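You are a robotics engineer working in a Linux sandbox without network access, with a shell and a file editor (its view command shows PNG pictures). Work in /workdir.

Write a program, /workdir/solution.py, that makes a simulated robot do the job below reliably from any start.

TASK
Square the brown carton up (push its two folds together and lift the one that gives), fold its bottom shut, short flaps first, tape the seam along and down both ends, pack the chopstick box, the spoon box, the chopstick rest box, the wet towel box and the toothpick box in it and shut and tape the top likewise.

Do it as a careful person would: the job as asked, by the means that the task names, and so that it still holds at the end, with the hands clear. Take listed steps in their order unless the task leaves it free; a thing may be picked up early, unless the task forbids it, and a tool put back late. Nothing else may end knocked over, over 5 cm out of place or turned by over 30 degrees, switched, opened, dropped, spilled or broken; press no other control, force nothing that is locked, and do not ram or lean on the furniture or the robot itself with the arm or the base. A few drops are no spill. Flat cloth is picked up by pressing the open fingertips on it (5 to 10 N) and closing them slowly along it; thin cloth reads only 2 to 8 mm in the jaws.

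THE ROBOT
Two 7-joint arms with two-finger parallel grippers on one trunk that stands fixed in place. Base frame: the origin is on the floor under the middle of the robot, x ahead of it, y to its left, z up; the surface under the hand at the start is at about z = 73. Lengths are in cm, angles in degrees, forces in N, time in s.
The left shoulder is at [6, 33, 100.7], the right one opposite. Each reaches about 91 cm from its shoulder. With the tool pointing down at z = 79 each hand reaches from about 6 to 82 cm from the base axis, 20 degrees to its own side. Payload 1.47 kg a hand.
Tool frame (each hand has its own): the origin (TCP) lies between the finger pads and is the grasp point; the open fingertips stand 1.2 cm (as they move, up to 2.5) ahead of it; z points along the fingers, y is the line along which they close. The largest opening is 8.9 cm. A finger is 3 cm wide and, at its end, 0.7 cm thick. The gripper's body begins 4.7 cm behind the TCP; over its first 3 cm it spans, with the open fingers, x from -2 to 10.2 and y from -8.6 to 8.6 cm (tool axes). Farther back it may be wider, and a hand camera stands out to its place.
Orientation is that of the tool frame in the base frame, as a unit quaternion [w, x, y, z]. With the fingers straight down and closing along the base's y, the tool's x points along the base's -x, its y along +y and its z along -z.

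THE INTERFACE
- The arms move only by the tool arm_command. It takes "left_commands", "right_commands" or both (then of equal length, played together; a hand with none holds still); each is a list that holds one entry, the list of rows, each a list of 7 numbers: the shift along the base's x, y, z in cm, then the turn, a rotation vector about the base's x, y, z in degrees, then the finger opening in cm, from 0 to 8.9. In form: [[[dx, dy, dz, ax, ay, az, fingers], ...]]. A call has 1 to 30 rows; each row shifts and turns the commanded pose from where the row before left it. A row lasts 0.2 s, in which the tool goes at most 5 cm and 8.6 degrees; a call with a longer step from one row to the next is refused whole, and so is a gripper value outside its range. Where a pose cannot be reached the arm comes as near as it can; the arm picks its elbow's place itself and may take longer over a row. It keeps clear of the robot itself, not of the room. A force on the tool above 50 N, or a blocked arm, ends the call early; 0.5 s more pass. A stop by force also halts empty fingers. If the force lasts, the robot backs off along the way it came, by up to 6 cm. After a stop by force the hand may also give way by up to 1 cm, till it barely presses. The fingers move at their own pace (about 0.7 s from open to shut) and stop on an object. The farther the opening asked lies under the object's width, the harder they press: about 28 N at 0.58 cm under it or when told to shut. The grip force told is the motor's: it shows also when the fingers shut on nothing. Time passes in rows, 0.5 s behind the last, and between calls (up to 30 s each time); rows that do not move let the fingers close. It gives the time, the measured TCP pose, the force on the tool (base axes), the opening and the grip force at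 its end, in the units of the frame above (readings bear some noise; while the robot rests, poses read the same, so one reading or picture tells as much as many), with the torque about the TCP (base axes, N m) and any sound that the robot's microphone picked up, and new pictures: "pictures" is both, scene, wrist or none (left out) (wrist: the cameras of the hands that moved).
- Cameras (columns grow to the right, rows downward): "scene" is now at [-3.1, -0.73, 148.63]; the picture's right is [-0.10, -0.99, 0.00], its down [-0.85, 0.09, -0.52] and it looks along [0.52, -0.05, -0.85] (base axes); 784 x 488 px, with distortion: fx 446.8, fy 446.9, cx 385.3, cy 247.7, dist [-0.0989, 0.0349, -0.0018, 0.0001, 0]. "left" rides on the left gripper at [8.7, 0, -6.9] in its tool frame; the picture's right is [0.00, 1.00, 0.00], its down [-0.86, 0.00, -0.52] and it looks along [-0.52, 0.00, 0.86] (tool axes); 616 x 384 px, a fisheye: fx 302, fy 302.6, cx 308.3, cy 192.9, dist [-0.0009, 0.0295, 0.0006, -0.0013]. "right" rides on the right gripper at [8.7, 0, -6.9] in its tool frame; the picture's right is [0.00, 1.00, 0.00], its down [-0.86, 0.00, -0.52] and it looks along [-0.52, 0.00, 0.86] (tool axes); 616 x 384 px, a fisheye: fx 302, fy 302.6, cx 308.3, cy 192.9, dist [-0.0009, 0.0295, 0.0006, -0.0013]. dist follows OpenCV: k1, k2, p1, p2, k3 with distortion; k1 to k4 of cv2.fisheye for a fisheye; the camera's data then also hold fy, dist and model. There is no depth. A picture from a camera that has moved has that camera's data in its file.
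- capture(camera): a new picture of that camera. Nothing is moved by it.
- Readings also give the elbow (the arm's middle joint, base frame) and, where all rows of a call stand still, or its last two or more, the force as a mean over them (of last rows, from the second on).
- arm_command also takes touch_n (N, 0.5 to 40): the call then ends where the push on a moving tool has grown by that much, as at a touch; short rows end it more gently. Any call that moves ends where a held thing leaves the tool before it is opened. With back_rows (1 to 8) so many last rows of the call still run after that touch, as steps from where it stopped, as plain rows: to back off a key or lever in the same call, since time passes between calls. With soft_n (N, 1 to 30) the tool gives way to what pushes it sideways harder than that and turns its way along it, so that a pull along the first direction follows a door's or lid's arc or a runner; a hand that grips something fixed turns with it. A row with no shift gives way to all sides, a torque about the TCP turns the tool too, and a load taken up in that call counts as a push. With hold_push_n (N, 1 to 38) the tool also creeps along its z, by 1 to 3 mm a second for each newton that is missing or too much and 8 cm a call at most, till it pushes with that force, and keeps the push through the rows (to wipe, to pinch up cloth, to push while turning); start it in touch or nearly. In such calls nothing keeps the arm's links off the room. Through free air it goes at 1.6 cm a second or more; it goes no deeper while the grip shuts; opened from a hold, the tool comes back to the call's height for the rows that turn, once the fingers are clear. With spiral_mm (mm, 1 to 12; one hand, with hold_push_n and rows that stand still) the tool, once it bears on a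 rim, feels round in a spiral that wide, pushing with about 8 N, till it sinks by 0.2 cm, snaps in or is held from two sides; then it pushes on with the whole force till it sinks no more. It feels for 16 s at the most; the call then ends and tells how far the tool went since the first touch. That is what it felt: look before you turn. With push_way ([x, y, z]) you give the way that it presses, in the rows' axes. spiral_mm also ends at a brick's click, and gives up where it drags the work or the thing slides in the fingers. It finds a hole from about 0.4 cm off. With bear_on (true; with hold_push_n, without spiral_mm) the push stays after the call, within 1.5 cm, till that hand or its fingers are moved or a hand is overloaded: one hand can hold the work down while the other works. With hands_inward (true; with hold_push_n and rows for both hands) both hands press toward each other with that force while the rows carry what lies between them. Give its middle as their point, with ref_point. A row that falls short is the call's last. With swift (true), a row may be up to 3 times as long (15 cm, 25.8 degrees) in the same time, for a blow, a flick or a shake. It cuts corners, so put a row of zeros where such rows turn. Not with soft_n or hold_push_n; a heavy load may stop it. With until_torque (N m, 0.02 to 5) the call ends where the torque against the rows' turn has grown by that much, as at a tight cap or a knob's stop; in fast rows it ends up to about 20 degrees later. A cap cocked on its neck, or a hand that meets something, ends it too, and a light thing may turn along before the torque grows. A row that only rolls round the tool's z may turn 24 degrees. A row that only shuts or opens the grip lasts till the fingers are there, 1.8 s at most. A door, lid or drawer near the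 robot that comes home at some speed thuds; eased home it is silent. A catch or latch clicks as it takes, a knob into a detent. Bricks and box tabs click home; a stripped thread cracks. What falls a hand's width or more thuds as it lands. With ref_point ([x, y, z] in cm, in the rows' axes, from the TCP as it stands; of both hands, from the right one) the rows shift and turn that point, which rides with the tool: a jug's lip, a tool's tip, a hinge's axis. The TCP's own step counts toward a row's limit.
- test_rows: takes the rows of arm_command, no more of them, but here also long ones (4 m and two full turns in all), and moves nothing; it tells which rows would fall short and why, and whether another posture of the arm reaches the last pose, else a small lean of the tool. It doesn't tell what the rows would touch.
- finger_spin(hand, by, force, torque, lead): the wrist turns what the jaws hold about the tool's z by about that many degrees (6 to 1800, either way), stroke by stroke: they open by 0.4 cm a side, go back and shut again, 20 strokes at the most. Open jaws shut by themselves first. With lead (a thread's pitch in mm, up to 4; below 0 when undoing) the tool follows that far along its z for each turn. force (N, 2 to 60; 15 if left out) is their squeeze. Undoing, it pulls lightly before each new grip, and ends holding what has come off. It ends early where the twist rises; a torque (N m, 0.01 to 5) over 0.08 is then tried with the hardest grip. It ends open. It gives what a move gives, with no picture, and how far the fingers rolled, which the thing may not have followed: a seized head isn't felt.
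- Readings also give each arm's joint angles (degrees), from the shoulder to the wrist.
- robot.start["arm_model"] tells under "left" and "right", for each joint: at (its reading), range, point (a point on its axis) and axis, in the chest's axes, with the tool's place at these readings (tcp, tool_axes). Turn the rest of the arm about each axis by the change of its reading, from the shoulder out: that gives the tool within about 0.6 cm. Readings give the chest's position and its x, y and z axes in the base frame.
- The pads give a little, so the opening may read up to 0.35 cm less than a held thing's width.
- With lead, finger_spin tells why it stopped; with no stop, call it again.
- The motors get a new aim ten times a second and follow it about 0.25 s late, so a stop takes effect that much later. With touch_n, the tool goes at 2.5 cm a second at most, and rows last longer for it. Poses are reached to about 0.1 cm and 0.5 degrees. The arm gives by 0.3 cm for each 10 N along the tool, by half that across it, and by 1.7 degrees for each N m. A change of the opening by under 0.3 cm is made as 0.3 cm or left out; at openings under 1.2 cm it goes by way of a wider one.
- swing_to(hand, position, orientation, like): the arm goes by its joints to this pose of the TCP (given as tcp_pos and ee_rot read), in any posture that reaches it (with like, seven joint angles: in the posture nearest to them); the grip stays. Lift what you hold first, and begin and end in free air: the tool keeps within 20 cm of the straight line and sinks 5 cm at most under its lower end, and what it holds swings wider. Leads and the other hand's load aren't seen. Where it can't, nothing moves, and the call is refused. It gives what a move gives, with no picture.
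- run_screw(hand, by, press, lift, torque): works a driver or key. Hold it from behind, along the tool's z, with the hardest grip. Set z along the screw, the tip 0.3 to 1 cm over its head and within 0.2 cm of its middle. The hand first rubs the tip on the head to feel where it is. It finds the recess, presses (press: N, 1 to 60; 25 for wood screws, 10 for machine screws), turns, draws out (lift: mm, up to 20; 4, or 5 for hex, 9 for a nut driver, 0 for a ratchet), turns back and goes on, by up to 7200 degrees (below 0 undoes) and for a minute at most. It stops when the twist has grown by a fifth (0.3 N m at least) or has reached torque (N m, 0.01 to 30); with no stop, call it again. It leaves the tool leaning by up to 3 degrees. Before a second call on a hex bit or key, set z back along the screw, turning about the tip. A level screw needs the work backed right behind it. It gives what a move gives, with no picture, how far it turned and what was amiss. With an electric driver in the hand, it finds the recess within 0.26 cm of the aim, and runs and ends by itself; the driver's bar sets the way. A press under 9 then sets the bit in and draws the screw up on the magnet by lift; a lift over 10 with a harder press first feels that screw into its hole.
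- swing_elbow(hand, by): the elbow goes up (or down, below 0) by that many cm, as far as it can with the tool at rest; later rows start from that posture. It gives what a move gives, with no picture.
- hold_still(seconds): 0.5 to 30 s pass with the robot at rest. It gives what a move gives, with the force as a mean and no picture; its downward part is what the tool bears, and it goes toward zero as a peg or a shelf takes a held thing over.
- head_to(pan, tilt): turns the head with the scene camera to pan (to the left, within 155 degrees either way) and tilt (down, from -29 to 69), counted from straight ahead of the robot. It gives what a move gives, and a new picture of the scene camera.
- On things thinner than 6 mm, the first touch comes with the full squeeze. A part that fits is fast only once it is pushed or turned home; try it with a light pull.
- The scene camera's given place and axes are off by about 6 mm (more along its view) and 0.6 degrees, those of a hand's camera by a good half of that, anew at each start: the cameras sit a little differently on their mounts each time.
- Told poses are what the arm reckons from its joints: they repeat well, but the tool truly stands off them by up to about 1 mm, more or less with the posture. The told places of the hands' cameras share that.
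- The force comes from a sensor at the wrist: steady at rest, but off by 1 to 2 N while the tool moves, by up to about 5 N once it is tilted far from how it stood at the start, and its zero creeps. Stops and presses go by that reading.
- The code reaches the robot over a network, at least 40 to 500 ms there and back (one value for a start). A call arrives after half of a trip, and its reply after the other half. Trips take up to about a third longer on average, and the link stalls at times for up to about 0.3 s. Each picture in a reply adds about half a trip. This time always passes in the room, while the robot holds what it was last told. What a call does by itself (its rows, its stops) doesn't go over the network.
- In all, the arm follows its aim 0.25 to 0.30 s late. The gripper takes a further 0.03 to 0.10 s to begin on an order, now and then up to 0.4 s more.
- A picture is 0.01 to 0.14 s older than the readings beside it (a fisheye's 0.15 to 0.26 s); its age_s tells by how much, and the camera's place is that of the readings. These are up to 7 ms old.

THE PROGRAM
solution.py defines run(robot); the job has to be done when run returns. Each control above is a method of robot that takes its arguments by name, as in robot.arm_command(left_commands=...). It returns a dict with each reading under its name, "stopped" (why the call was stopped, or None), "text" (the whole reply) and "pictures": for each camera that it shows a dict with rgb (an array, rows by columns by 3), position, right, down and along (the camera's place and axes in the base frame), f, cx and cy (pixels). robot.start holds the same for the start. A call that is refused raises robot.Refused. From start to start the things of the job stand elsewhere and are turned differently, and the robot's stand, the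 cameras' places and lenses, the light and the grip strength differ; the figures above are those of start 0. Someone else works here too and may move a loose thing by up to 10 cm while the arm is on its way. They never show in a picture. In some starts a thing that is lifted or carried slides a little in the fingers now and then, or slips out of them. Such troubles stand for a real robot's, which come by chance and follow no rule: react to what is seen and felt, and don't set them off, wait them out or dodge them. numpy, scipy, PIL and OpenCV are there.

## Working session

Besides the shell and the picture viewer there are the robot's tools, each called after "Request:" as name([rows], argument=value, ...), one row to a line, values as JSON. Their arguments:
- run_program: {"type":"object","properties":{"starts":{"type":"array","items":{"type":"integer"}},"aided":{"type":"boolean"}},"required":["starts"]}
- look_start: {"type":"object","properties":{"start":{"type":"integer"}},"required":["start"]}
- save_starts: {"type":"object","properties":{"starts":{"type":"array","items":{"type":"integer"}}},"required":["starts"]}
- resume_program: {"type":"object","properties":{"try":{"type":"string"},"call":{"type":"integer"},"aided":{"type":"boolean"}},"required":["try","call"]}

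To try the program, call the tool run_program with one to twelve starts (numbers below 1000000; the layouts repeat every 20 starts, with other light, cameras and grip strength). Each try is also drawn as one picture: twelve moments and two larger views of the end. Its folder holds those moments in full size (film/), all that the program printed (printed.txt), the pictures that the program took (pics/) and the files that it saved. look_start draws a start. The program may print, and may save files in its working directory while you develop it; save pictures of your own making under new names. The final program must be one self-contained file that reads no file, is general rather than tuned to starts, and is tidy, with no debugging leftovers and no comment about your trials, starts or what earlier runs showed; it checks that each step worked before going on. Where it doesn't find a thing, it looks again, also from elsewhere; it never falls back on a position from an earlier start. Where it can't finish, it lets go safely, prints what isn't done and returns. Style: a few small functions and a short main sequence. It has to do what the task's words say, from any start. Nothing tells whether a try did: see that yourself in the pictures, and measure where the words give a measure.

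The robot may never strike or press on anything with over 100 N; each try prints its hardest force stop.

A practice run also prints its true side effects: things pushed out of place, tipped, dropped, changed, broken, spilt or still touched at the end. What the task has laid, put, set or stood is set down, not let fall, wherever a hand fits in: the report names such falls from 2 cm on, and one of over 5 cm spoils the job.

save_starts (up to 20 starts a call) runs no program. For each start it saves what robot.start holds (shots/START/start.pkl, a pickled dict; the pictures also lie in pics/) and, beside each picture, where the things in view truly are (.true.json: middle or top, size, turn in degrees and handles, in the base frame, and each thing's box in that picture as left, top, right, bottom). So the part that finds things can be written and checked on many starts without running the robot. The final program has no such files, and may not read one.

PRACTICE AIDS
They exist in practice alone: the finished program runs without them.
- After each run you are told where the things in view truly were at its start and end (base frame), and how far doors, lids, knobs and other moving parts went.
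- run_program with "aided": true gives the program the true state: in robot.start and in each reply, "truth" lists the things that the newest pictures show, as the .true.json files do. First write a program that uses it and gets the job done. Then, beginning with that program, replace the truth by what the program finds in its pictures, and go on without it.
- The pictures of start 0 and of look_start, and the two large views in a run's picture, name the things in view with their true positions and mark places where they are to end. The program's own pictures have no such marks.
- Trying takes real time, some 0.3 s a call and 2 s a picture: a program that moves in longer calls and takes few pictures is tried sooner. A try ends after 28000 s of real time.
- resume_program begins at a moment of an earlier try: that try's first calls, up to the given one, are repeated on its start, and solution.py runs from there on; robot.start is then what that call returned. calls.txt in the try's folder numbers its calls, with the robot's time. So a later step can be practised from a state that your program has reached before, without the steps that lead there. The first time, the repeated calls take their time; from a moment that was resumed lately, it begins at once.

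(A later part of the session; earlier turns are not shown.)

View /workdir/v/a.png

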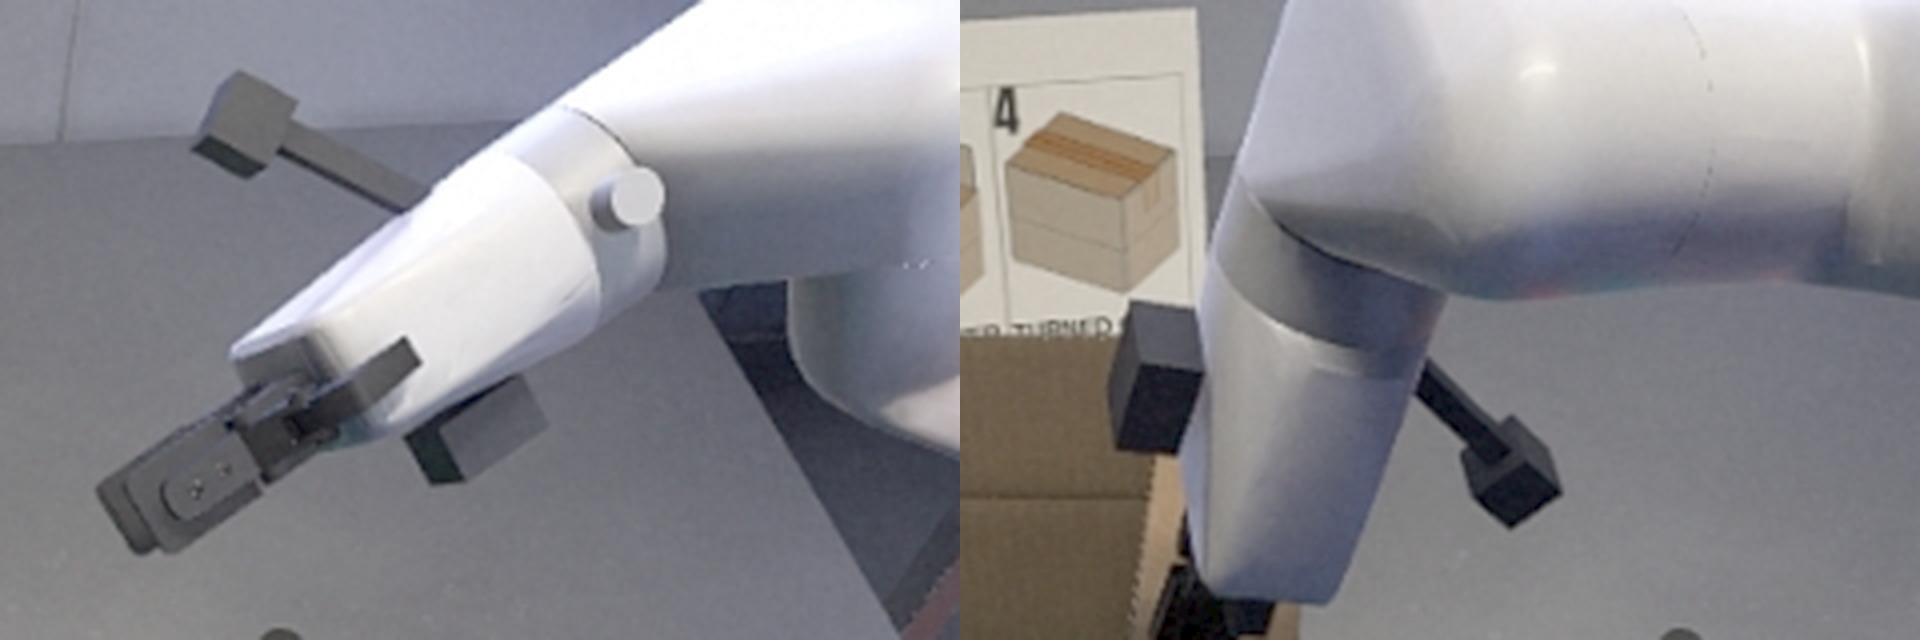

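```bash
cd /workdir; ls; ls dev runs; cat dev/base.py
```

```text
dev
pics
runs
shots
solution.py
start0
v
dev:
base.py
base_old.py
cam.py
dbg.py
dry.py
e1.py
e2.py
e3.py
flip.py
fold.py
kin.py
m.py
mont.py
s1.py
s2.py
t1.py

runs:
002_start0
003_start0
004_start0
005_start0
006_start0
007_start0
008_start0
008_start1
009_start0
010_start0
011_start0
012_start0
import re
import cv2
import numpy as np
from scipy.spatial.transform import Rotation

X, Y, Z = np.eye(3)
HANDS = ('left', 'right')
SIDE = {'left': 1, 'right': -1}
BOARD = 73.8


class Trouble(Exception):
    """A step did not work."""


def vec(*a):
    return np.array(a, float)


def unit(v):
    return np.asarray(v, float) / np.linalg.norm(v)


def sin(a):
    return np.sin(np.radians(a))


def cos(a):
    return np.cos(np.radians(a))


def rot(axis, angle):
    return Rotation.from_rotvec(angle * unit(axis), degrees=True).as_matrix()


def frame(along, camera):
    """Tool axes with the fingers along one direction and the hand camera toward another."""
    z = unit(along)
    x = unit(camera - z * (camera @ z))
    return np.column_stack([x, np.cross(z, x), z])


def reach(opening):
    """How far the fingertips stand ahead of the TCP."""
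    return np.sqrt(30.25 - (opening / 2 - .81) ** 2) - 2.97


def tips(point, axes, opening, x=0, y=0):
    """Waypoint that brings the spot (x, y) of the fingertips' plane to a point."""
    return point - axes @ vec(x, y, reach(opening)), axes, opening


def shifted(waypoint, shift):
    return (waypoint[0] + shift, *waypoint[1:])


class Arm:
    """Kinematics of one arm, for choosing postures."""

    def __init__(self, start, hand):
        model, chest = start['arm_model'][hand], vec(*start['chest position'])
        self.at, self.range = np.array(model['at']), np.array(model['range'])
        self.points, self.axes = model['point'] + chest, [unit(a) for a in model['axis']]
        self.tcp, self.tool = model['tcp'] + chest, np.transpose(model['tool_axes'])

    def forward(self, q):
        turn, shift, points, axes = np.tile(np.eye(3), (len(q), 1, 1)), np.zeros((len(q), 3)), [], []
        for point, axis, angle in zip(self.points, self.axes, (q - self.at).T):
            points.append(turn @ point + shift)
            axes.append(turn @ axis)
            k, a = np.cross(np.eye(3), axis), angle[:, None, None]
            turn = turn @ (np.eye(3) + sin(a) * k + (1 - cos(a)) * (k @ k))
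            shift = points[-1] - turn @ point
        return turn @ self.tcp + shift, turn @ self.tool, np.stack(points, 1), np.stack(axes, 1)

    def inverse(self, waypoint, q, rounds):
        low, high = self.range[:, 0] + 2, self.range[:, 1] - 2
        for _ in range(rounds):
            tcp, tool, points, axes = self.forward(q)
            miss = np.c_[waypoint[0] - tcp, 20 * Rotation.from_matrix(waypoint[1] @ tool.transpose(0, 2, 1)).as_rotvec()]
            jac = np.concatenate([np.cross(axes, tcp[:, None] - points), 20 * axes], 2)
            free = jac * np.clip(np.minimum(q - low, high - q) / 20, .05, 1)[..., None]
            step = np.degrees(free @ np.linalg.solve(jac.transpose(0, 2, 1) @ free + .5 * np.eye(6), miss[..., None]))[..., 0]
            q = np.clip(q + step * np.minimum(1, 20 / (np.abs(step).max(1, keepdims=True) + 1e-9)), low, high)
        return q, np.linalg.norm(miss, axis=1) < .2

    def plan(self, path, now):
        """Cost and first joint angles of the most comfortable way through the waypoints."""
        q = vec(0, 10, 0, 110, 0, 20, 0) + np.random.default_rng(0).uniform(-1, 1, (90, 7)) * [70, 40, 50, 40, 170, 90, 170]
        ways = np.zeros((len(q), 0, 7))
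        for i, waypoint in enumerate(path):
            q, ok = self.inverse(waypoint, q, 15 if i else 40)
            if not ok.any():
                return np.inf, None
            q, ways = q[ok], np.concatenate([ways, q[:, None]], 1)[ok]
        height = self.forward(ways.reshape(-1, 7))[2][..., 2].reshape(ways.shape).min(1)
        margin = np.minimum(ways - self.range[:, 0], self.range[:, 1] - ways).min((1, 2))
        cost = (25 - np.minimum(margin, 25) + np.abs(ways).max(1) @ [.03, 0, .03, 0, .04, 0, 0]
                + .1 * np.abs(np.diff(ways, axis=1)).max((1, 2), initial=0) + .005 * np.abs(ways[:, 0] - now).sum(1)
                + np.maximum(0, 108 - height[:, 3]) + 2 * np.maximum(0, 90 - height[:, 5]))
        return cost.min(), ways[cost.argmin(), 0]


class Body:
    """The robot, moved through waypoints (TCP position, tool axes, opening)."""

    def __init__(self, robot):
        self.robot, self.state, self.truth = robot, {}, {}
        self.note(robot.start)
        self.arms = {h: Arm(robot.start, h) for h in HANDS}
        self.aim = {h: (*self.pose(h), min(self.state[h + '_width'], 8.9)) for h in HANDS}

    def note(self, reply):
        self.state.update(reply)
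        self.truth.update({t['name']: t for t in reply.get('truth') or []})
        return reply

    def pose(self, hand):
        return vec(*self.state[hand + '_tcp_pos']), Rotation.from_quat(np.roll(self.state[hand + '_ee_rot'], -1)).as_matrix()

    def force(self, hand):
        return vec(*self.state[hand + '_contact_force'])

    def plan(self, hand, path):
        return self.arms[hand].plan(path, self.state[hand + '_joint angles'])

    def hover(self, hand, waypoint):
        """A pose like the waypoint's, high up on the hand's own side."""
        place, axes, opening = waypoint
        return vec(30, 27 * SIDE[hand], 139) + axes[:, 2] * [14, 10, 20] + Z * (axes[2, 2] + 1) * -16, axes, opening

    def retire(self, *hands):
        """Lift hands straight up and draw them to their own side."""
        self.move({h: [shifted(self.aim[h], Z * np.clip(108 - self.aim[h][0][2], 0, 30)), self.hover(h, self.aim[h])] for h in hands})

    def prepare(self, hand, path):
        """From a retired pose, swing the arm into a posture that suits all of the waypoints."""
        start = self.hover(hand, path[0])
        cost, joints = self.plan(hand, [start] + path)
        print('  swing', hand, round(cost, 1), None if joints is None else joints.round())
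        if joints is None:
            raise Trouble(f'the {hand} hand cannot reach its work')
        reply = self.note(self.robot.swing_to(hand=hand, position=start[0].tolist(), like=joints.tolist(),
                                              orientation=np.roll(Rotation.from_matrix(start[1]).as_quat(), 1).tolist()))
        self.aim[hand] = (*self.pose(hand), self.aim[hand][2])
        if reply['stopped']:
            raise Trouble(reply['stopped'])

    def move(self, ways, step=4.5, turn=8, holding=False, **options):
        """Lead the hands through their waypoints in step with each other; tell whether a touch ended it."""
        poses, last = [], self.aim
        for stage in zip(*ways.values()):
            legs = {h: (w[0] - last[h][0], Rotation.from_matrix(w[1] @ last[h][1].T).as_rotvec(degrees=True)) for h, w in zip(ways, stage)}
            n = int(np.ceil(max(.1, *(max(np.linalg.norm(d) / step, np.linalg.norm(r) / turn) for d, r in legs.values()))))
            poses += [{h: (last[h][0] + d * k / n, Rotation.from_rotvec(r * k / n, degrees=True).as_matrix() @ last[h][1], w[2])
                       for (h, (d, r)), w in zip(legs.items(), stage)} for k in range(1, n + 1)]
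            last = poses[-1]
        while poses:
            batch, poses = poses[:30], poses[30:]
            rows = {h + '_commands': [[[*map(float, b[h][0] - a[h][0]),
                                        *map(float, Rotation.from_matrix(b[h][1] @ a[h][1].T).as_rotvec(degrees=True)), float(b[h][2])]
                                       for a, b in zip([self.aim] + batch, batch)]] for h in ways}
            stopped = self.note(self.robot.arm_command(**rows, **options))['stopped']
            if not stopped:
                self.aim.update(batch[-1])
                continue
            row = int((re.findall(r'row (\d+)', stopped) or [len(batch)])[0])
            self.aim.update({h: (*self.pose(h), batch[min(row, len(batch)) - 1][h][2]) for h in ways})
            if 'as much as was asked' in stopped:
                return True
            print('  STOP', stopped[:150])
            if 'left the tool' not in stopped or holding:
                raise Trouble(stopped)
            return self.move({h: [p[h] for p in batch[row - 1:] + poses] for h in ways}, step + .01, turn + .01, **options)
        return False

    def go(self, hand, *way, **options):
        return self.move({hand: way}, **options)

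    def nudge(self, hand, shift, **options):
        return self.go(hand, shifted(self.aim[hand], shift), **options)
```

```bash
cd /workdir; for f in dbg dry flip fold m s2; do echo "#### $f"; cat dev/$f.py; done
```

```text
#### dbg

np.set_printoptions(precision=2, suppress=True, linewidth=200)
def snap(b, cam='scene'): return b.note(b.robot.capture(camera=cam))['pictures'][cam]
def brief(b, tag, hands=HANDS):
    l = b.state
    print(tag, 't', l['t'], *[f"{h[0]} {b.pose(h)[0].round(1)} F{np.round(l[h+'_contact_force']).astype(int)} w{l[h+'_width']}" for h in hands])
def angles(b, cam='scene'):
    b.truth = {}; snap(b, cam)
    T = b.truth; g = lambda n: T.get('brown carton ' + n, {}).get('now', '-'); c = T.get('brown carton', {})
    print('    W', g('left wall'), g('right wall'), g('back wall'), 'B', *[g(k + ' bottom flap') for k in ('left', 'right', 'front', 'back')], 'T', *[g(k + ' top flap') for k in ('left', 'right', 'front', 'back')], *[c.get(k) for k in ('centre', 'yaw', 'tilt')])
def dump(b, *keys):
    for n, t in b.truth.items():
        if any(k in n for k in keys): print('     ', n, {k: v for k, v in t.items() if k not in ('name', 'box', 'moves', 'shut_open')})
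#### dry
exec(open('/workdir/solution.py').read())
import pickle
st=pickle.load(open('/workdir/shots/0/start.pkl','rb'))
class R: start=st
b=Body(R())
def sw(h,path):
    c,q=b.plan(h,[b.hover(h,path[0])]+path); print(h[0],np.round(c),None if q is None else q.round(),end='  ')
b.prepare=sw; b.move=lambda *a,**k:False; brief=lambda *a:0; angles=brief
#### flip


def flip(body, centre, yaw, goal, goal_yaw):
    """Press the end walls between both hands and roll the carton a quarter turn away from the robot."""
    def grip(hand, share, out=0, up=0):
        heading = rot(Z, yaw + share * (goal_yaw - yaw))
        roll = heading @ rot(Y, 90 * share)
        middle = centre + share * (goal - centre) + Z * up
        slant = roll @ rot(Y, -45 - bias) @ -Z
        along = heading[:, 1] * SIDE[hand]
        return tips(middle + along * (12.4 + out) - roll[:, 0] * 1.2, frame(slant * sin(30) - along * cos(30), -slant), 3, x=1.5)

    def arc(hand, out):
        rise = lambda s: BOARD + 1.5 + (centre[2] - BOARD) * cos(90 * s) + (goal[2] - BOARD) * sin(90 * s) - np.interp(s, [0, 1], [centre[2], goal[2]])
        return [grip(hand, s, out, rise(s)) for s in np.linspace(0, 1, 7)]

    bias = float(np.interp(max(centre[0], goal[0]), [52, 62], [0, 25]))
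    for h in HANDS:
        body.prepare(h, [grip(h, 0, 10, 18), grip(h, 0, 3)] + arc(h, 0)[::2] + [grip(h, 1), grip(h, 1, 8, 14)])
    body.move({h: [grip(h, 0, 10, 18), grip(h, 0, 4, 6), grip(h, 0, 2.5)] for h in HANDS})
    out = 0
    for _ in range(5):
        body.move({h: [grip(h, 0, out)] for h in HANDS}, step=.5); brief(body, 'press')
        squeeze = (body.force('left') - body.force('right')) @ rot(Z, yaw)[:, 1] / 2
        if squeeze > 7:
            break
        out -= (10 - squeeze) / 30
    body.move({h: arc(h, out) for h in HANDS}, step=2, turn=6, holding=True); brief(body, 'rolled'); angles(body)
    body.move({h: [grip(h, 1, out, -1.5)] for h in HANDS}, step=.25, touch_n=3); brief(body, 'down')
    side = rot(Z, goal_yaw)[:, 1]
    body.move({h: [shifted(body.aim[h], side * SIDE[h] * 3)] for h in HANDS}, step=.7)
    body.move({h: [grip(h, 1, 5, 4), grip(h, 1, 10, 16)] for h in HANDS})
#### fold


def fold(body, top, yaw):
    """Fold the flaps that stand up from the rim round `top`; the left hand stays on the long ones."""
    across, along = rot(Z, yaw)[:, :2].T

    def finger(hand, hinge, out, angle, off=0, up=0):
        side = SIDE[hand]
        axes = frame(-Z * cos(15) - side * along * sin(15), side * along)
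        normal = side * out * cos(angle) + Z * sin(angle)
        off += .2 + np.abs(normal @ axes[:, :2]) @ [1.5, .7]
        return tips(top + hinge * [side, side, 1] + 5 * (Z * cos(angle) - side * out * sin(angle)) + normal * off + Z * up, axes, 0)

    short = lambda hand, *a: finger(hand, along * 12.2 - Z * .4, along, *a)
    long = lambda hand, *a: finger(hand, across * 8.7 + along * 4, across, *a)

    for h in HANDS:
        body.prepare(h, [short(h, 0, 4, 12), short(h, 0), short(h, 135), long(h, 0, 2, 8), long(h, 90)])
    body.move({h: [short(h, 0, 4, 12), short(h, 0, 2.5, 6), short(h, 0, 2)] for h in HANDS})
    for seg in ([0, 15, 30], [45, 60, 75, 90], [104, 120], [128], [135], [140]):
        body.move({h: [short(h, a) for a in seg] for h in HANDS}, step=1); brief(body, seg[-1]); angles(body)
    body.move({h: [short(h, 90, 2), short(h, 90, 2, 12)] for h in HANDS}, step=2); angles(body)
    body.move({h: [long(h, 0, 3, 9), long(h, 0, 2)] for h in HANDS})
    for seg in ([0, 15, 30], [45, 60], [75, 85], [90], [96]):
        body.move({h: [long(h, a) for a in seg] for h in HANDS}, step=1); brief(body, seg[-1]); angles(body)
    body.move({h: [long(h, 60), long(h, 30, 1), long(h, 30, 4, 3)] for h in HANDS}, step=2); angles(body)
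#### m
def run(robot):
    b = Body(robot); b.retire(*HANDS)
    fold(b, vec(44.1, 5.0, 92.5), 0)
#### s2
def square(b, c, yaw):
    Q = rot(Z, yaw); ex, ey = Q[:, 0], Q[:, 1]; R0 = Q @ UP_CAM; RF = rot(ex, 20) @ R0; W = 5
    A = c + ey * 12 - ex * 2.8; A[2] = BOARD; C = A - ey * 41
    stop = lambda p, t=0: pad(p + Z * .7 * sind(t), rot(ex, -t) @ R0, 0)
    fork = lambda p: pad(p, RF, W, 1)
    plan_swing(b, 'left', [stop(A + Z * 10), stop(A), stop(A - ey * 7, 25)])
    plan_swing(b, 'right', [stop(C + Z * 10), stop(C), fork(C + ey * 29 + Z * 12)])
    both(b, [stop(A + Z * 10)] * 3 + [stop(A - ey * .5 + Z * 2.2), stop(A + ey * 2.4 + Z * 2.2), stop(A + ey * 1.5 + Z * 1.5)],
         [stop(C + Z * 10)] * 3 + [stop(C - ey * 1.5 + Z * k) for k in (5, 2.5, 1.7)], step=2)
    for h in ('left', 'right'):
        b.go(h, b.cmd[h][0] - Z * 2.2, step=.3, touch_n=3); brief(b, 'board', [h])
        b.go(h, b.pose(h)[0] + Z * .2)
    b.go('right', b.cmd['right'][0] + ey * 3.5, step=.25, touch_n=5); brief(b, 'touch')
    L, R = [b.pose(h)[0] - Z * reach(0) for h in ('left', 'right')]
    print('gap', (L - R) @ ey - 1.4)
    give = 0
    for _ in range(4):
        f = (b.force('left') - b.force('right')) @ ey / 2
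        if f > 27: break
        give += (30 - f) / 22
        both(b, [stop(L - ey * give)], [stop(R + ey * give)], step=.4); brief(b, 'load')
    def corner(a): return L - ey * (24.7 + .8 * sind(a) + 17 * cosd(a)) + Z * (.6 + 17 * sind(a))
    def push(a, loaded=1):
        load = np.interp(a, [12, 22, 40], [give, .7 * give, .25]) * loaded
        r = R + ey * (17 * (1 - cosd(a)) + load) + Z * (17 * (sind(a) - sind(2)) - np.interp(a, [15, 50], [0, 2.5]))
        return stop(L - ey * load, np.interp(a, [45, 70], [0, 12])), stop(r)
    def run(w, **k): return both(b, [x[0] for x in w], [x[1] for x in w], turn=4, **k)
    for seg in (np.arange(2.7, 9, .7), [10, 12, 14, 17, 20, 24], [28, 32, 36, 40], range(45, 80, 5)):
        run([push(a) for a in seg], step=.9, pictures='scene'); brief(b, round(seg[-1])); angles(b)
    run([push(a, 0) for a in range(65, 10, -10)], step=2)
    def at(a, press=0):
        load = np.interp(a, [15, 40, 80, 90], [.5, .7, .3, 0])
        shift = np.interp(a, [45, 70], [0, 6]); depth = W * sind(20)
        q = corner(a) + ey * (load - shift + (depth * sind(20) / cosd(20) if a < 70 else (depth - .4) * cosd(a) / sind(a))) + Z * (.3 - press - depth)
        return stop(L - ey * shift, np.interp(a, [50, 80], [0, 25])), fork(q)
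    p, _, _ = at(15)[1]
    b.play({'right': b.rows('right', [(b.cmd['right'][0] - ey * .5 + Z * 8,), (p - ey * 2 + Z * 8, RF, W)], 3)}, pictures='scene'); angles(b)
    b.go('right', p - ey * 2, step=2, pictures='scene'); angles(b)
    for seg in ([15, 20, 25, 30, 35, 40, 45], range(50, 85, 5)):
        run([at(a) for a in seg], step=1, pictures='scene'); brief(b, seg[-1]); angles(b)
    b.go('right', *at(82, .8)[1], step=.3); brief(b, 'press')
    b.go('left', b.cmd['left'][0] + ey * 6 + Z * 14, step=3)
    b.go('left', b.cmd['left'][0] + ey * 12 + Z * 6, pictures='scene'); brief(b, 'left off'); angles(b)
    for seg in (range(85, 110, 5), range(110, 130, 5), [130, 133, 135], [137], [139]):
        b.play({'right': b.rows('right', [at(a, np.interp(a, [90, 120], [.8, .5]))[1] for a in seg], 1)}, pictures='scene'); brief(b, seg[-1], ['right']); angles(b)
        if b.force('right')[2] > 25: break
    b.play({'right': b.rows('right', [at(a)[1] for a in range(130, 65, -10)], 2)})
    b.go('right', b.cmd['right'][0] - ey * 3 + Z * 6, pictures='scene'); angles(b)
def run(robot):
    b = Bot(robot); t = b.truth['brown carton']
    square(b, V(*t['centre']), t['yaw'] + 90)
```

```bash
cd /workdir; ls runs/012_start0 runs/012_start0/pics runs/012_start0/film; cat runs/012_start0/printed.txt; tail -30 runs/012_start0/calls.txt; cat dev/cam.py dev/mont.py; cat dev/base_old.py | head -80
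```

```text
runs/012_start0:
calls.txt
film
film.png
pics
printed.txt
solution.py

runs/012_start0/film:
00_96s.png
01_96s.png
02_105s.png
03_111s.png
04_116s.png
05_118s.png
06_122s.png
07_123s.png
08_124s.png
09_127s.png
10_132s.png
11_134s.png

runs/012_start0/pics:
060_scene.json
060_scene.png
068_scene.json
068_scene.png
070_scene.json
070_scene.png
072_scene.json
072_scene.png
074_scene.json
074_scene.png
076_scene.json
076_scene.png
078_scene.json
078_scene.png
080_scene.json
080_scene.png
083_scene.json
083_scene.png
  swing left 8.9 [  4. -40.   0. 115.  15. 103.  98.]
  swing right 7.4 [ 10. -40.  -3. 115.  13. 102. 101.]
30 t 115.3 l [44.1 16.6 99.5] F[0 6 0] w0.0 r [44.2 -6.7 99.4] F[ 0 -6  0] w0.0
    W 89.4 89.4 90.6 B 27.6 27.7 0.2 0.0 T 0.0 -0.0 - - [35.5, 5.0, 87.5] -90.0 90
90 t 118.0 l [44.2 12.9 95.4] F[0 3 6] w0.0 r [44.2 -3.  95.4] F[ 1 -3  6] w0.0
    W 89.4 89.4 90.6 B 83.6 82.6 0.2 0.0 T 0.0 -0.0 - - [35.6, 5.1, 87.4] -90.0 90
120 t 119.8 l [44.2 12.8 93.4] F[0 0 6] w0.0 r [44.2 -2.8 93.6] F[ 1 -1  6] w0.0
    W 89.4 89.4 90.6 B 113.9 112.7 0.2 0.0 T 0.0 -0.0 - - [35.5, 5.1, 87.4] -90.0 90
128 t 121.3 l [44.2 12.9 92.9] F[ 1 -1  5] w0.0 r [44.2 -2.9 92.9] F[0 0 6] w0.0
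    W 89.4 89.4 90.6 B 121.9 121.5 0.2 0.0 T 0.0 -0.0 - - [35.5, 5.1, 87.4] -90.0 90
135 t 122.7 l [44.2 13.1 92.3] F[ 1 -1  4] w0.0 r [44.2 -3.1 92.4] F[0 1 6] w0.0
    W 89.4 89.4 90.6 B 129.7 129.4 0.2 0.0 T 0.0 -0.0 - - [35.5, 5.1, 87.4] -90.0 90
140 t 124.2 l [44.2 13.2 92. ] F[ 1 -2  4] w0.0 r [44.2 -3.2 92. ] F[0 1 5] w0.0
    W 89.4 89.4 90.6 B 134.4 134.5 0.2 0.0 T 0.0 -0.0 - - [35.5, 5.1, 87.4] -90.0 90
    W 89.3 89.3 90.7 B 75.0 74.9 0.2 0.0 T 0.0 -0.0 - - [35.4, 5.1, 87.4] -90.0 90
30 t 131.8 l [ 52.7  11.3 100.1] F[30 17 -2] w0.0 r [35.8  0.2 99.9] F[-32 -14  13] w0.0
    W 89.9 89.9 90.1 B 75.4 75.4 10.0 9.9 T - - -4.8 0.4 [35.7, 4.8, 87.5] -82.0 90
  STOP stopped in row 3 (right hand): the force on the tool passed its limit at 61 N (the readings are from after the stop); the commanded pose is now the me
Traceback (most recent call last):
  File "solution.py", line 255, in run
    fold(b, vec(44.1, 5.0, 92.5), 0)
    ~~~~^^^^^^^^^^^^^^^^^^^^^^^^^^^^
  File "solution.py", line 251, in fold
    body.move({h: [long(h, a) for a in seg] for h in HANDS}, step=1); brief(body, seg[-1]); angles(body)
    ~~~~~~~~~^^^^^^^^^^^^^^^^^^^^^^^^^^^^^^^^^^^^^^^^^^^^^^^^^^^^^^^
  File "solution.py", line 173, in move
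    raise Trouble(stopped)
<run_path>.Trouble: stopped in row 3 (right hand): the force on the tool passed its limit at 61 N (the readings are from after the stop); the commanded pose is now the measured one
35 85.4 s arm_command
36 86.4 s arm_command
37 91.0 s arm_command
38 91.3 s capture
39 93.7 s arm_command
40 95.5 s arm_command
41 97.1 s arm_command
42 96.3 s capture
43 99.5 s arm_command
44 105.1 s swing_to
45 110.7 s swing_to
46 113.3 s arm_command
47 115.3 s arm_command
48 115.6 s capture
49 118.0 s arm_command
50 118.3 s capture
51 119.8 s arm_command
52 120.1 s capture
53 121.3 s arm_command
54 121.5 s capture
55 122.7 s arm_command
56 123.0 s capture
57 124.2 s arm_command
58 124.4 s capture
59 127.2 s arm_command
60 127.5 s capture
61 129.8 s arm_command
62 131.8 s arm_command
63 132.1 s capture
64 133.5 s arm_command
import numpy as np, cv2, json
from PIL import Image
def load(path):
    c = json.load(open(path.replace('.png','.json'))); c['rgb']=np.array(Image.open(path).convert('RGB')); return c
def axes(c): return np.array([c['right'],c['down'],c['along']],float)
def project(c, P):
    P=np.asarray(P,float); q=(P-np.array(c['position']))@axes(c).T; k=c['dist']
    if c['model']=='fisheye':
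        r=np.hypot(q[...,0],q[...,1])+1e-12; t=np.arctan2(r,q[...,2])
        s=t*(1+k[0]*t**2+k[1]*t**4+k[2]*t**6+k[3]*t**8)/r; x,y=q[...,0]*s,q[...,1]*s
    else:
        a,b=q[...,0]/q[...,2],q[...,1]/q[...,2]; r=a*a+b*b; s=1+k[0]*r+k[1]*r*r+k[4]*r**3
        x=a*s+2*k[2]*a*b+k[3]*(r+2*a*a); y=b*s+k[2]*(r+2*b*b)+2*k[3]*a*b
    return np.stack([c['f']*x+c['cx'],c['fy']*y+c['cy']],-1)
def ray(c, uv):
    uv=np.asarray(uv,float).reshape(-1,1,2); K=np.array([[c['f'],0,c['cx']],[0,c['fy'],c['cy']],[0,0,1]])
    f=cv2.fisheye.undistortPoints if c['model']=='fisheye' else cv2.undistortPoints
    n=f(uv,K,np.array(c['dist'],float)).reshape(-1,2); d=np.c_[n,np.ones(len(n))]@axes(c)
    return d/np.linalg.norm(d,axis=1)[:,None]
def hit(c, uv, z, ax=2):
    d=ray(c,uv); o=np.array(c['position']); return o+d*((z-o[ax])/d[:,ax])[:,None]
def tri(obs):
    A=np.zeros((3,3)); b=np.zeros(3)
    for c,uv in obs:
        d=ray(c,uv)[0]; M=np.eye(3)-np.outer(d,d); A+=M; b+=M@np.array(c['position'])
    return np.linalg.solve(A,b)
def ortho(c, z, xr, yr, s=40, grid=True):
    xs=np.arange(xr[1],xr[0],-1/s); ys=np.arange(yr[1],yr[0],-1/s)
    P=np.stack([*np.meshgrid(xs,ys,indexing='ij'),np.full((len(xs),len(ys)),z)],-1)
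    uv=project(c,P).astype(np.float32); im=cv2.remap(c['rgb'],uv[...,0],uv[...,1],cv2.INTER_CUBIC)
    if grid:
        st=1 if s>=30 else 5
        for x in range(int(np.ceil(xr[0]/st))*st,int(xr[1])+1,st):
            v=int(round((xr[1]-x)*s)); 
            if v<im.shape[0]: im[v,::4]=(255,255,255); cv2.putText(im,str(x),(2,v),0,.4,(255,255,0))
        for y in range(int(np.ceil(yr[0]/st))*st,int(yr[1])+1,st):
            u=int(round((yr[1]-y)*s)); 
            if u<im.shape[1]: im[::4,u]=(255,255,255); cv2.putText(im,str(y),(u,12),0,.4,(255,255,0))
    return im
import sys
from PIL import Image, ImageDraw
def mont(out, files, cols=2, scale=1.0):
    ims=[Image.open(f).convert('RGB') for f in files]
    ims=[im.resize((int(im.width*scale),int(im.height*scale)),Image.LANCZOS) for im in ims]
    w=max(i.width for i in ims); h=max(i.height for i in ims)
    W=Image.new('RGB',(w*cols,h*((len(ims)+cols-1)//cols)))
    for j,im in enumerate(ims):
        ImageDraw.Draw(im).text((3,3),files[j].split('/')[-1],fill=(255,255,0))
        W.paste(im,((j%cols)*w,(j//cols)*h))
    W.save(out)
if __name__=='__main__':
    mont(sys.argv[1], sys.argv[4:], int(sys.argv[2]), float(sys.argv[3]))
import numpy as np, cv2, json, time
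T0=time.time()
np.set_printoptions(precision=2,suppress=True,linewidth=200)
from scipy.spatial.transform import Rotation as Rot

X, Y, Z = np.eye(3)
def V(*a): return np.array(a, float)
def unit(v): return np.asarray(v, float) / np.linalg.norm(v)
def rot(axis, deg): return Rot.from_rotvec(np.radians(deg) * unit(axis)).as_matrix()
def frame(z, y):
    z = unit(z); y = unit(np.asarray(y, float) - z * np.dot(y, z))
    return np.column_stack([np.cross(y, z), y, z])
def quat(R): return [float(v) for v in np.roll(Rot.from_matrix(R).as_quat(), 1)]
DOWN = frame(-Z, Y)

class Bot:
    def __init__(s, robot):
        s.r = robot; s.last = robot.start; s.cmd = {}; s.grip = {}
        s.truth = {}
        s.take(robot.start)
        for h in ('left', 'right'):
            s.cmd[h] = s.pose(h); s.grip[h] = min(8.9, s.last[h + '_width'])
    def take(s, rep):
        s.last = {**s.last, **rep}
        for t in rep.get('truth') or []:
            s.truth[t['name']] = t
        return rep
    def pose(s, h):
        return np.array(s.last[h + '_tcp_pos']), Rot.from_quat(np.roll(s.last[h + '_ee_rot'], -1)).as_matrix()
    def force(s, h): return np.array(s.last[h + '_contact_force'])
    def rows(s, h, way, step=4.5, turn=8):
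        p, R = s.cmd[h]; g = s.grip[h]; out = []
        for w in way:
            q = p if w[0] is None else np.asarray(w[0], float)
            S = R if len(w) < 2 or w[1] is None else w[1]
            g = g if len(w) < 3 or w[2] is None else w[2]
            rv = Rot.from_matrix(S @ R.T).as_rotvec(degrees=True)
            n = max(1, int(np.ceil(max(np.linalg.norm(q - p) / step, np.linalg.norm(rv) / turn))))
            out += [[*map(float, (q - p) / n), *map(float, rv / n), float(g)]] * n
            p, R = q, S
        return out
    def play(s, rows, **kw):
        n = max(len(r) for r in rows.values())
        for h in rows:
            rows[h] = rows[h] + [[0.] * 6 + [rows[h][-1][6]]] * (n - len(rows[h]))
        pics = kw.pop('pictures', None)
        for i in range(0, n, 30):
            k = dict(kw)
            if pics and i + 30 >= n: k['pictures'] = pics
            rep = s.take(s.r.arm_command(**{h + '_commands': [r[i:i + 30]] for h, r in rows.items()}, **k))
            for h, r in rows.items():
                p, R = s.cmd[h]
                for row in r[i:i + 30]:
                    p = p + row[:3]; R = Rot.from_rotvec(row[3:6], degrees=True).as_matrix() @ R
                s.cmd[h] = (p, R); s.grip[h] = r[i:i + 30][-1][6]
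            if rep['stopped']:
                print('STOP', rep['stopped'][:200] if 'as much as was asked' not in rep['stopped'] else 'touch')
                for h in rows: s.cmd[h] = s.pose(h)
                break
        return rep
    def go(s, h, p=None, R=None, g=None, step=4.5, turn=8, **kw):
        return s.play({h: s.rows(h, [(p, R, g)], step, turn)}, **kw)
    def show(s, tag=''):
        l = s.last
        print(tag, 't', l['t'])
        for h in ('left', 'right'):
            p, R = s.pose(h); cp, cR = s.cmd[h]
            print('   ', h, p, 'err', np.round(p - cp, 2), round(np.degrees(Rot.from_matrix(R @ cR.T).magnitude()), 1), 'F', l[h + '_contact_force'], 'T', l[h + '_torque'], 'w', l[h + '_width'], l[h + '_finger_force'], 'q', l[h + '_joint angles'])
CAM_P = V(8.7, 0, -6.9); CAM_A = V(-0.518, 0, 0.855)
def look_pose(cam, target, right):
    a = unit(np.asarray(target) - cam); r = unit(right - a * np.dot(right, a)); d = np.cross(a, r)
    Tc = np.column_stack([V(0, 1, 0), unit(V(-0.855, 0, -0.518)), unit(CAM_A)])
    R = np.column_stack([r, d, a]) @ Tc.T
    return cam - R @ CAM_P, R
def swing(b, h, p, R, like=None):
    kw = {} if like is None else {'like': [float(v) for v in like]}
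    try:
        rep = b.take(b.r.swing_to(hand=h, position=[float(v) for v in p], orientation=quat(R), **kw))
    except b.r.Refused as e:
        print('REFUSED swing', h, p, e); return None
```

View /workdir/start0/pics/000_scene.png

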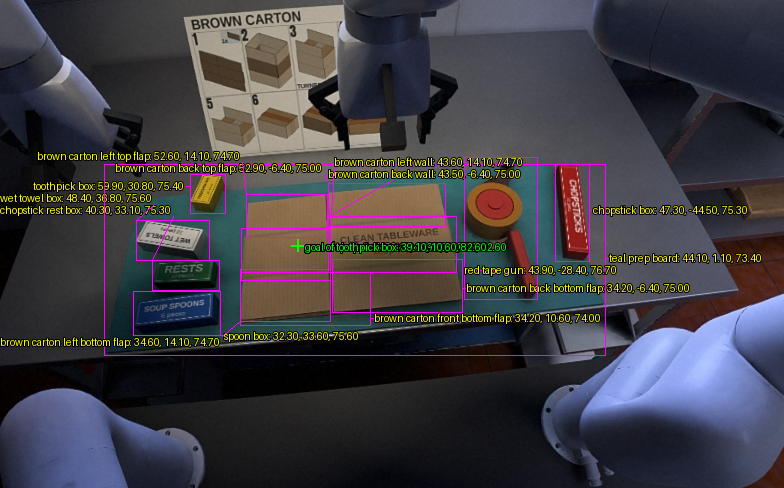

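```bash
cd /workdir; python3 dev/mont.py v/a.png 2 1.0 runs/012_start0/pics/060_scene.png runs/012_start0/pics/078_scene.png runs/012_start0/pics/080_scene.png runs/012_start0/pics/083_scene.png; ls v; sed -n 80,200p dev/base_old.py; cat dev/t1.py
```

```text
a.png
b.png
film.png
sc0.png
sc12.png
sc18.png
sc6.png
        print('REFUSED swing', h, p, e); return None
    b.cmd[h] = (np.array(p, float), R) if not rep['stopped'] else b.pose(h)
    if rep['stopped']: print('STOP', rep['stopped'][:200] if 'as much as was asked' not in rep['stopped'] else 'touch')
    return rep
def snap(b, cam):
    return b.take(b.r.capture(camera=cam))['pictures'][cam]
def truth(b, *keys):
    for n, t in b.truth.items():
        if any(k in n for k in keys):
            print('      ', n, {k: v for k, v in t.items() if k in ('centre', 'top', 'yaw', 'tilt', 'now', 'pivot', 'axis', 'handles', 'foot_top_z')})
def brief(b, tag, hands=('left','right')):
    l=b.last
    print(tag, 't', l['t'], *[f"{h[0]} {b.pose(h)[0].round(1)} F{np.round(l[h+'_contact_force']).astype(int)} w{l[h+'_width']}" for h in hands])

def angles(b):
    T=b.truth; g=lambda n: T.get('brown carton '+n,{}).get('now')
    c=T.get('brown carton',{})
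    print('    W', g('left wall'), g('right wall'), g('back wall'), 'B', *[g(k+' bottom flap') for k in ('left','right','front','back')], 'T', *[g(k+' top flap') for k in ('left','right','front','back')], *[c.get(k) for k in ('centre','yaw','tilt')])

class Arm:
    def __init__(s, start, h):
        m = start['arm_model'][h]; o = np.array(start['chest position'])
        s.at, s.rng = np.array(m['at']), np.array(m['range'])
        s.pt = np.array(m['point']) + o; s.ax = np.array([unit(a) for a in m['axis']])
        s.tcp, s.R = np.array(m['tcp']) + o, np.array(m['tool_axes']).T
        s.K = [np.cross(np.eye(3), a) for a in s.ax]
    def fk(s, q):
        n = len(q); R = np.tile(np.eye(3), (n, 1, 1)); t = np.zeros((n, 3)); P = []; A = []
        for i, K in enumerate(s.K):
            P.append(R @ s.pt[i] + t); A.append(R @ s.ax[i])
            a = np.radians(q[:, i] - s.at[i])[:, None, None]
            R = R @ (np.eye(3) + np.sin(a) * K + (1 - np.cos(a)) * (K @ K))
            t = P[-1] - R @ s.pt[i]
        return R @ s.tcp + t, R @ s.R, np.stack(P, 1), np.stack(A, 1)
    def ik(s, p, R, q, it=40, mar=2):
        lo, hi = s.rng[:, 0] + mar, s.rng[:, 1] - mar
        for k in range(it):
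            t, S, P, A = s.fk(q)
            e = np.c_[p - t, 20 * Rot.from_matrix(R @ S.transpose(0, 2, 1)).as_rotvec()]
            w = np.clip(np.minimum(q - lo, hi - q) / 20, .05, 1)
            J = np.concatenate([np.cross(A, t[:, None] - P), 20 * A], 2)
            Jw = J * w[..., None]
            dq = np.degrees(Jw @ np.linalg.solve(J.transpose(0, 2, 1) @ Jw + .5 * np.eye(6), e[..., None]))[..., 0]
            q = np.clip(q + dq * np.minimum(1, 20 / (np.abs(dq).max(1, keepdims=True) + 1e-9)), lo, hi)
        return q, np.linalg.norm(e, axis=1)
    def postures(s, path, n=120):
        q = V(0,10,0,110,0,20,0) + np.random.default_rng(0).uniform(-1, 1, (n, 7)) * [70,40,50,40,170,90,170]
        Q = []; ok = np.ones(n, bool)
        for i, (p, R) in enumerate(path):
            q, e = s.ik(p, R, q, 40 if i == 0 else 12); ok &= e < .2; Q.append(q)
        Q = np.stack(Q, 1)[ok]
        if not len(Q): return []
        m = np.minimum(Q - s.rng[:, 0], s.rng[:, 1] - Q).min((1, 2))
        P = s.fk(Q.reshape(-1, 7))[2].reshape(len(Q), -1, 7, 3)
        cost = (-np.minimum(m, 25) + np.abs(Q).max(1) @ [.03, 0, .03, 0, .04, 0, 0] + .1 * np.abs(np.diff(Q, axis=1)).max((1, 2), initial=0)
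                + np.maximum(0, 108 - P[:, :, 3, 2].min(1)) + 2 * np.maximum(0, 92 - P[:, :, 5, 2].min(1)))
        return [(cost[i], Q[i]) for i in np.argsort(cost)]
UP_CAM = frame(-Z, -Y)
def gun_grip(gamma, G): return rot(Y, -gamma) @ G
def gun_pose(roller, u, phi, G, ROLLER=V(18.05,-3.35,0)):
    f=np.radians(phi); a=-np.cos(f)*Z-np.sin(f)*u; bb=-np.cos(f)*u+np.sin(f)*Z
    Rg=np.column_stack([a,bb,np.cross(a,bb)])
    return roller-Rg@ROLLER, Rg@G
TIP = 2.44
def tip_pose(tip, R, reach=TIP): return tip - R[:, 2] * reach, R
def plan_swing(b, h, path, g=None):
    if not hasattr(b, 'arms'): b.arms = {k: Arm(b.r.start, k) for k in ('left', 'right')}
    r = b.arms[h].postures([w[:2] for w in path])
    if not r: print('NO POSTURE', h); return swing(b, h, *path[0][:2])
    now = np.array(b.last[h + '_joint angles'])
    c, Q = min(r, key=lambda a: a[0] + .005 * np.abs(a[1][0] - now).sum())
    print('   posture', h, round(c), Q[0].round(), Q[-1].round())
    return swing(b, h, *path[0][:2], like=Q[0])
def both(b, wl, wr, step=3, turn=6, **kw):
    rows = {'left': [], 'right': []}; cur = {h: (*b.cmd[h], b.grip[h]) for h in rows}
    for ws in zip(wl, wr):
        seg = {}
        for h, w in zip(rows, ws):
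            p, R, g = cur[h]; q, S = w[:2]; g = w[2] if len(w) > 2 else g
            seg[h] = (q - p, Rot.from_matrix(S @ R.T).as_rotvec(degrees=True), g); cur[h] = (q, S, g)
        n = max(1, *[int(np.ceil(max(np.linalg.norm(d) / step, np.linalg.norm(r) / turn))) for d, r, g in seg.values()])
        for h, (d, r, g) in seg.items(): rows[h] += [[*map(float, d / n), *map(float, r / n), float(g)]] * n
    return b.play(rows, **kw)
def sind(a): return np.sin(np.radians(a))
def cosd(a): return np.cos(np.radians(a))

BOARD = 73.8
def reach(w): return np.sqrt(30.25 - (w / 2 - .81) ** 2) - 2.97
def pad(point, R, w, side=0, x=0): return point - R @ V(x, side * w / 2, reach(w)), R, w
def restore(b):
    for h in ('left', 'right'):
        if b.last[h + '_finger_force'] > 8: b.grip[h] = 0

def quiet():
    print(' ' * 2400)
exec(open('/workdir/dev/base.py').read())
import pickle
st=pickle.load(open('/workdir/shots/0/start.pkl','rb')); A=Arm(st,'right')
def sh(r): return f'{r[0][0]:4.0f}' if r else '   -'
for G0,name in ((UP_CAM,'cam on roll'),(DOWN,'cam on handle')):
 for gam in (0,25,45):
  G=gun_grip(gam,G0)
  print(name,gam,'pick:',*[sh(A.postures([(V(x,y,76.7),G),(V(x,y,86.7),G)],60)) for x,y in((34.5,-28),(36,-44),(40,-30),(41,-43),(46,-20),(62,-30))])
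  for c in (V(44,10,0),V(46,-2,0),V(60,0,0),V(60,10,0)):
    out=[]
    for psi in (0,25,45,70,90,110):
      u=rot(Z,psi)@Y
      for z in (92.4,84):
        path=[gun_pose(c+u*s+Z*(z+h),u,phi,G) for s,h,phi in ((-13.6,-5,0),(-13.6,1,5),(-5,1.2,15),(5,1.2,30),(13.6,1,45),(13.6,-5,45),(13.6,-5,20))]
        out.append(sh(A.postures(path,60)))
      out.append('|')
    print('   ',c[:2],*out)
```

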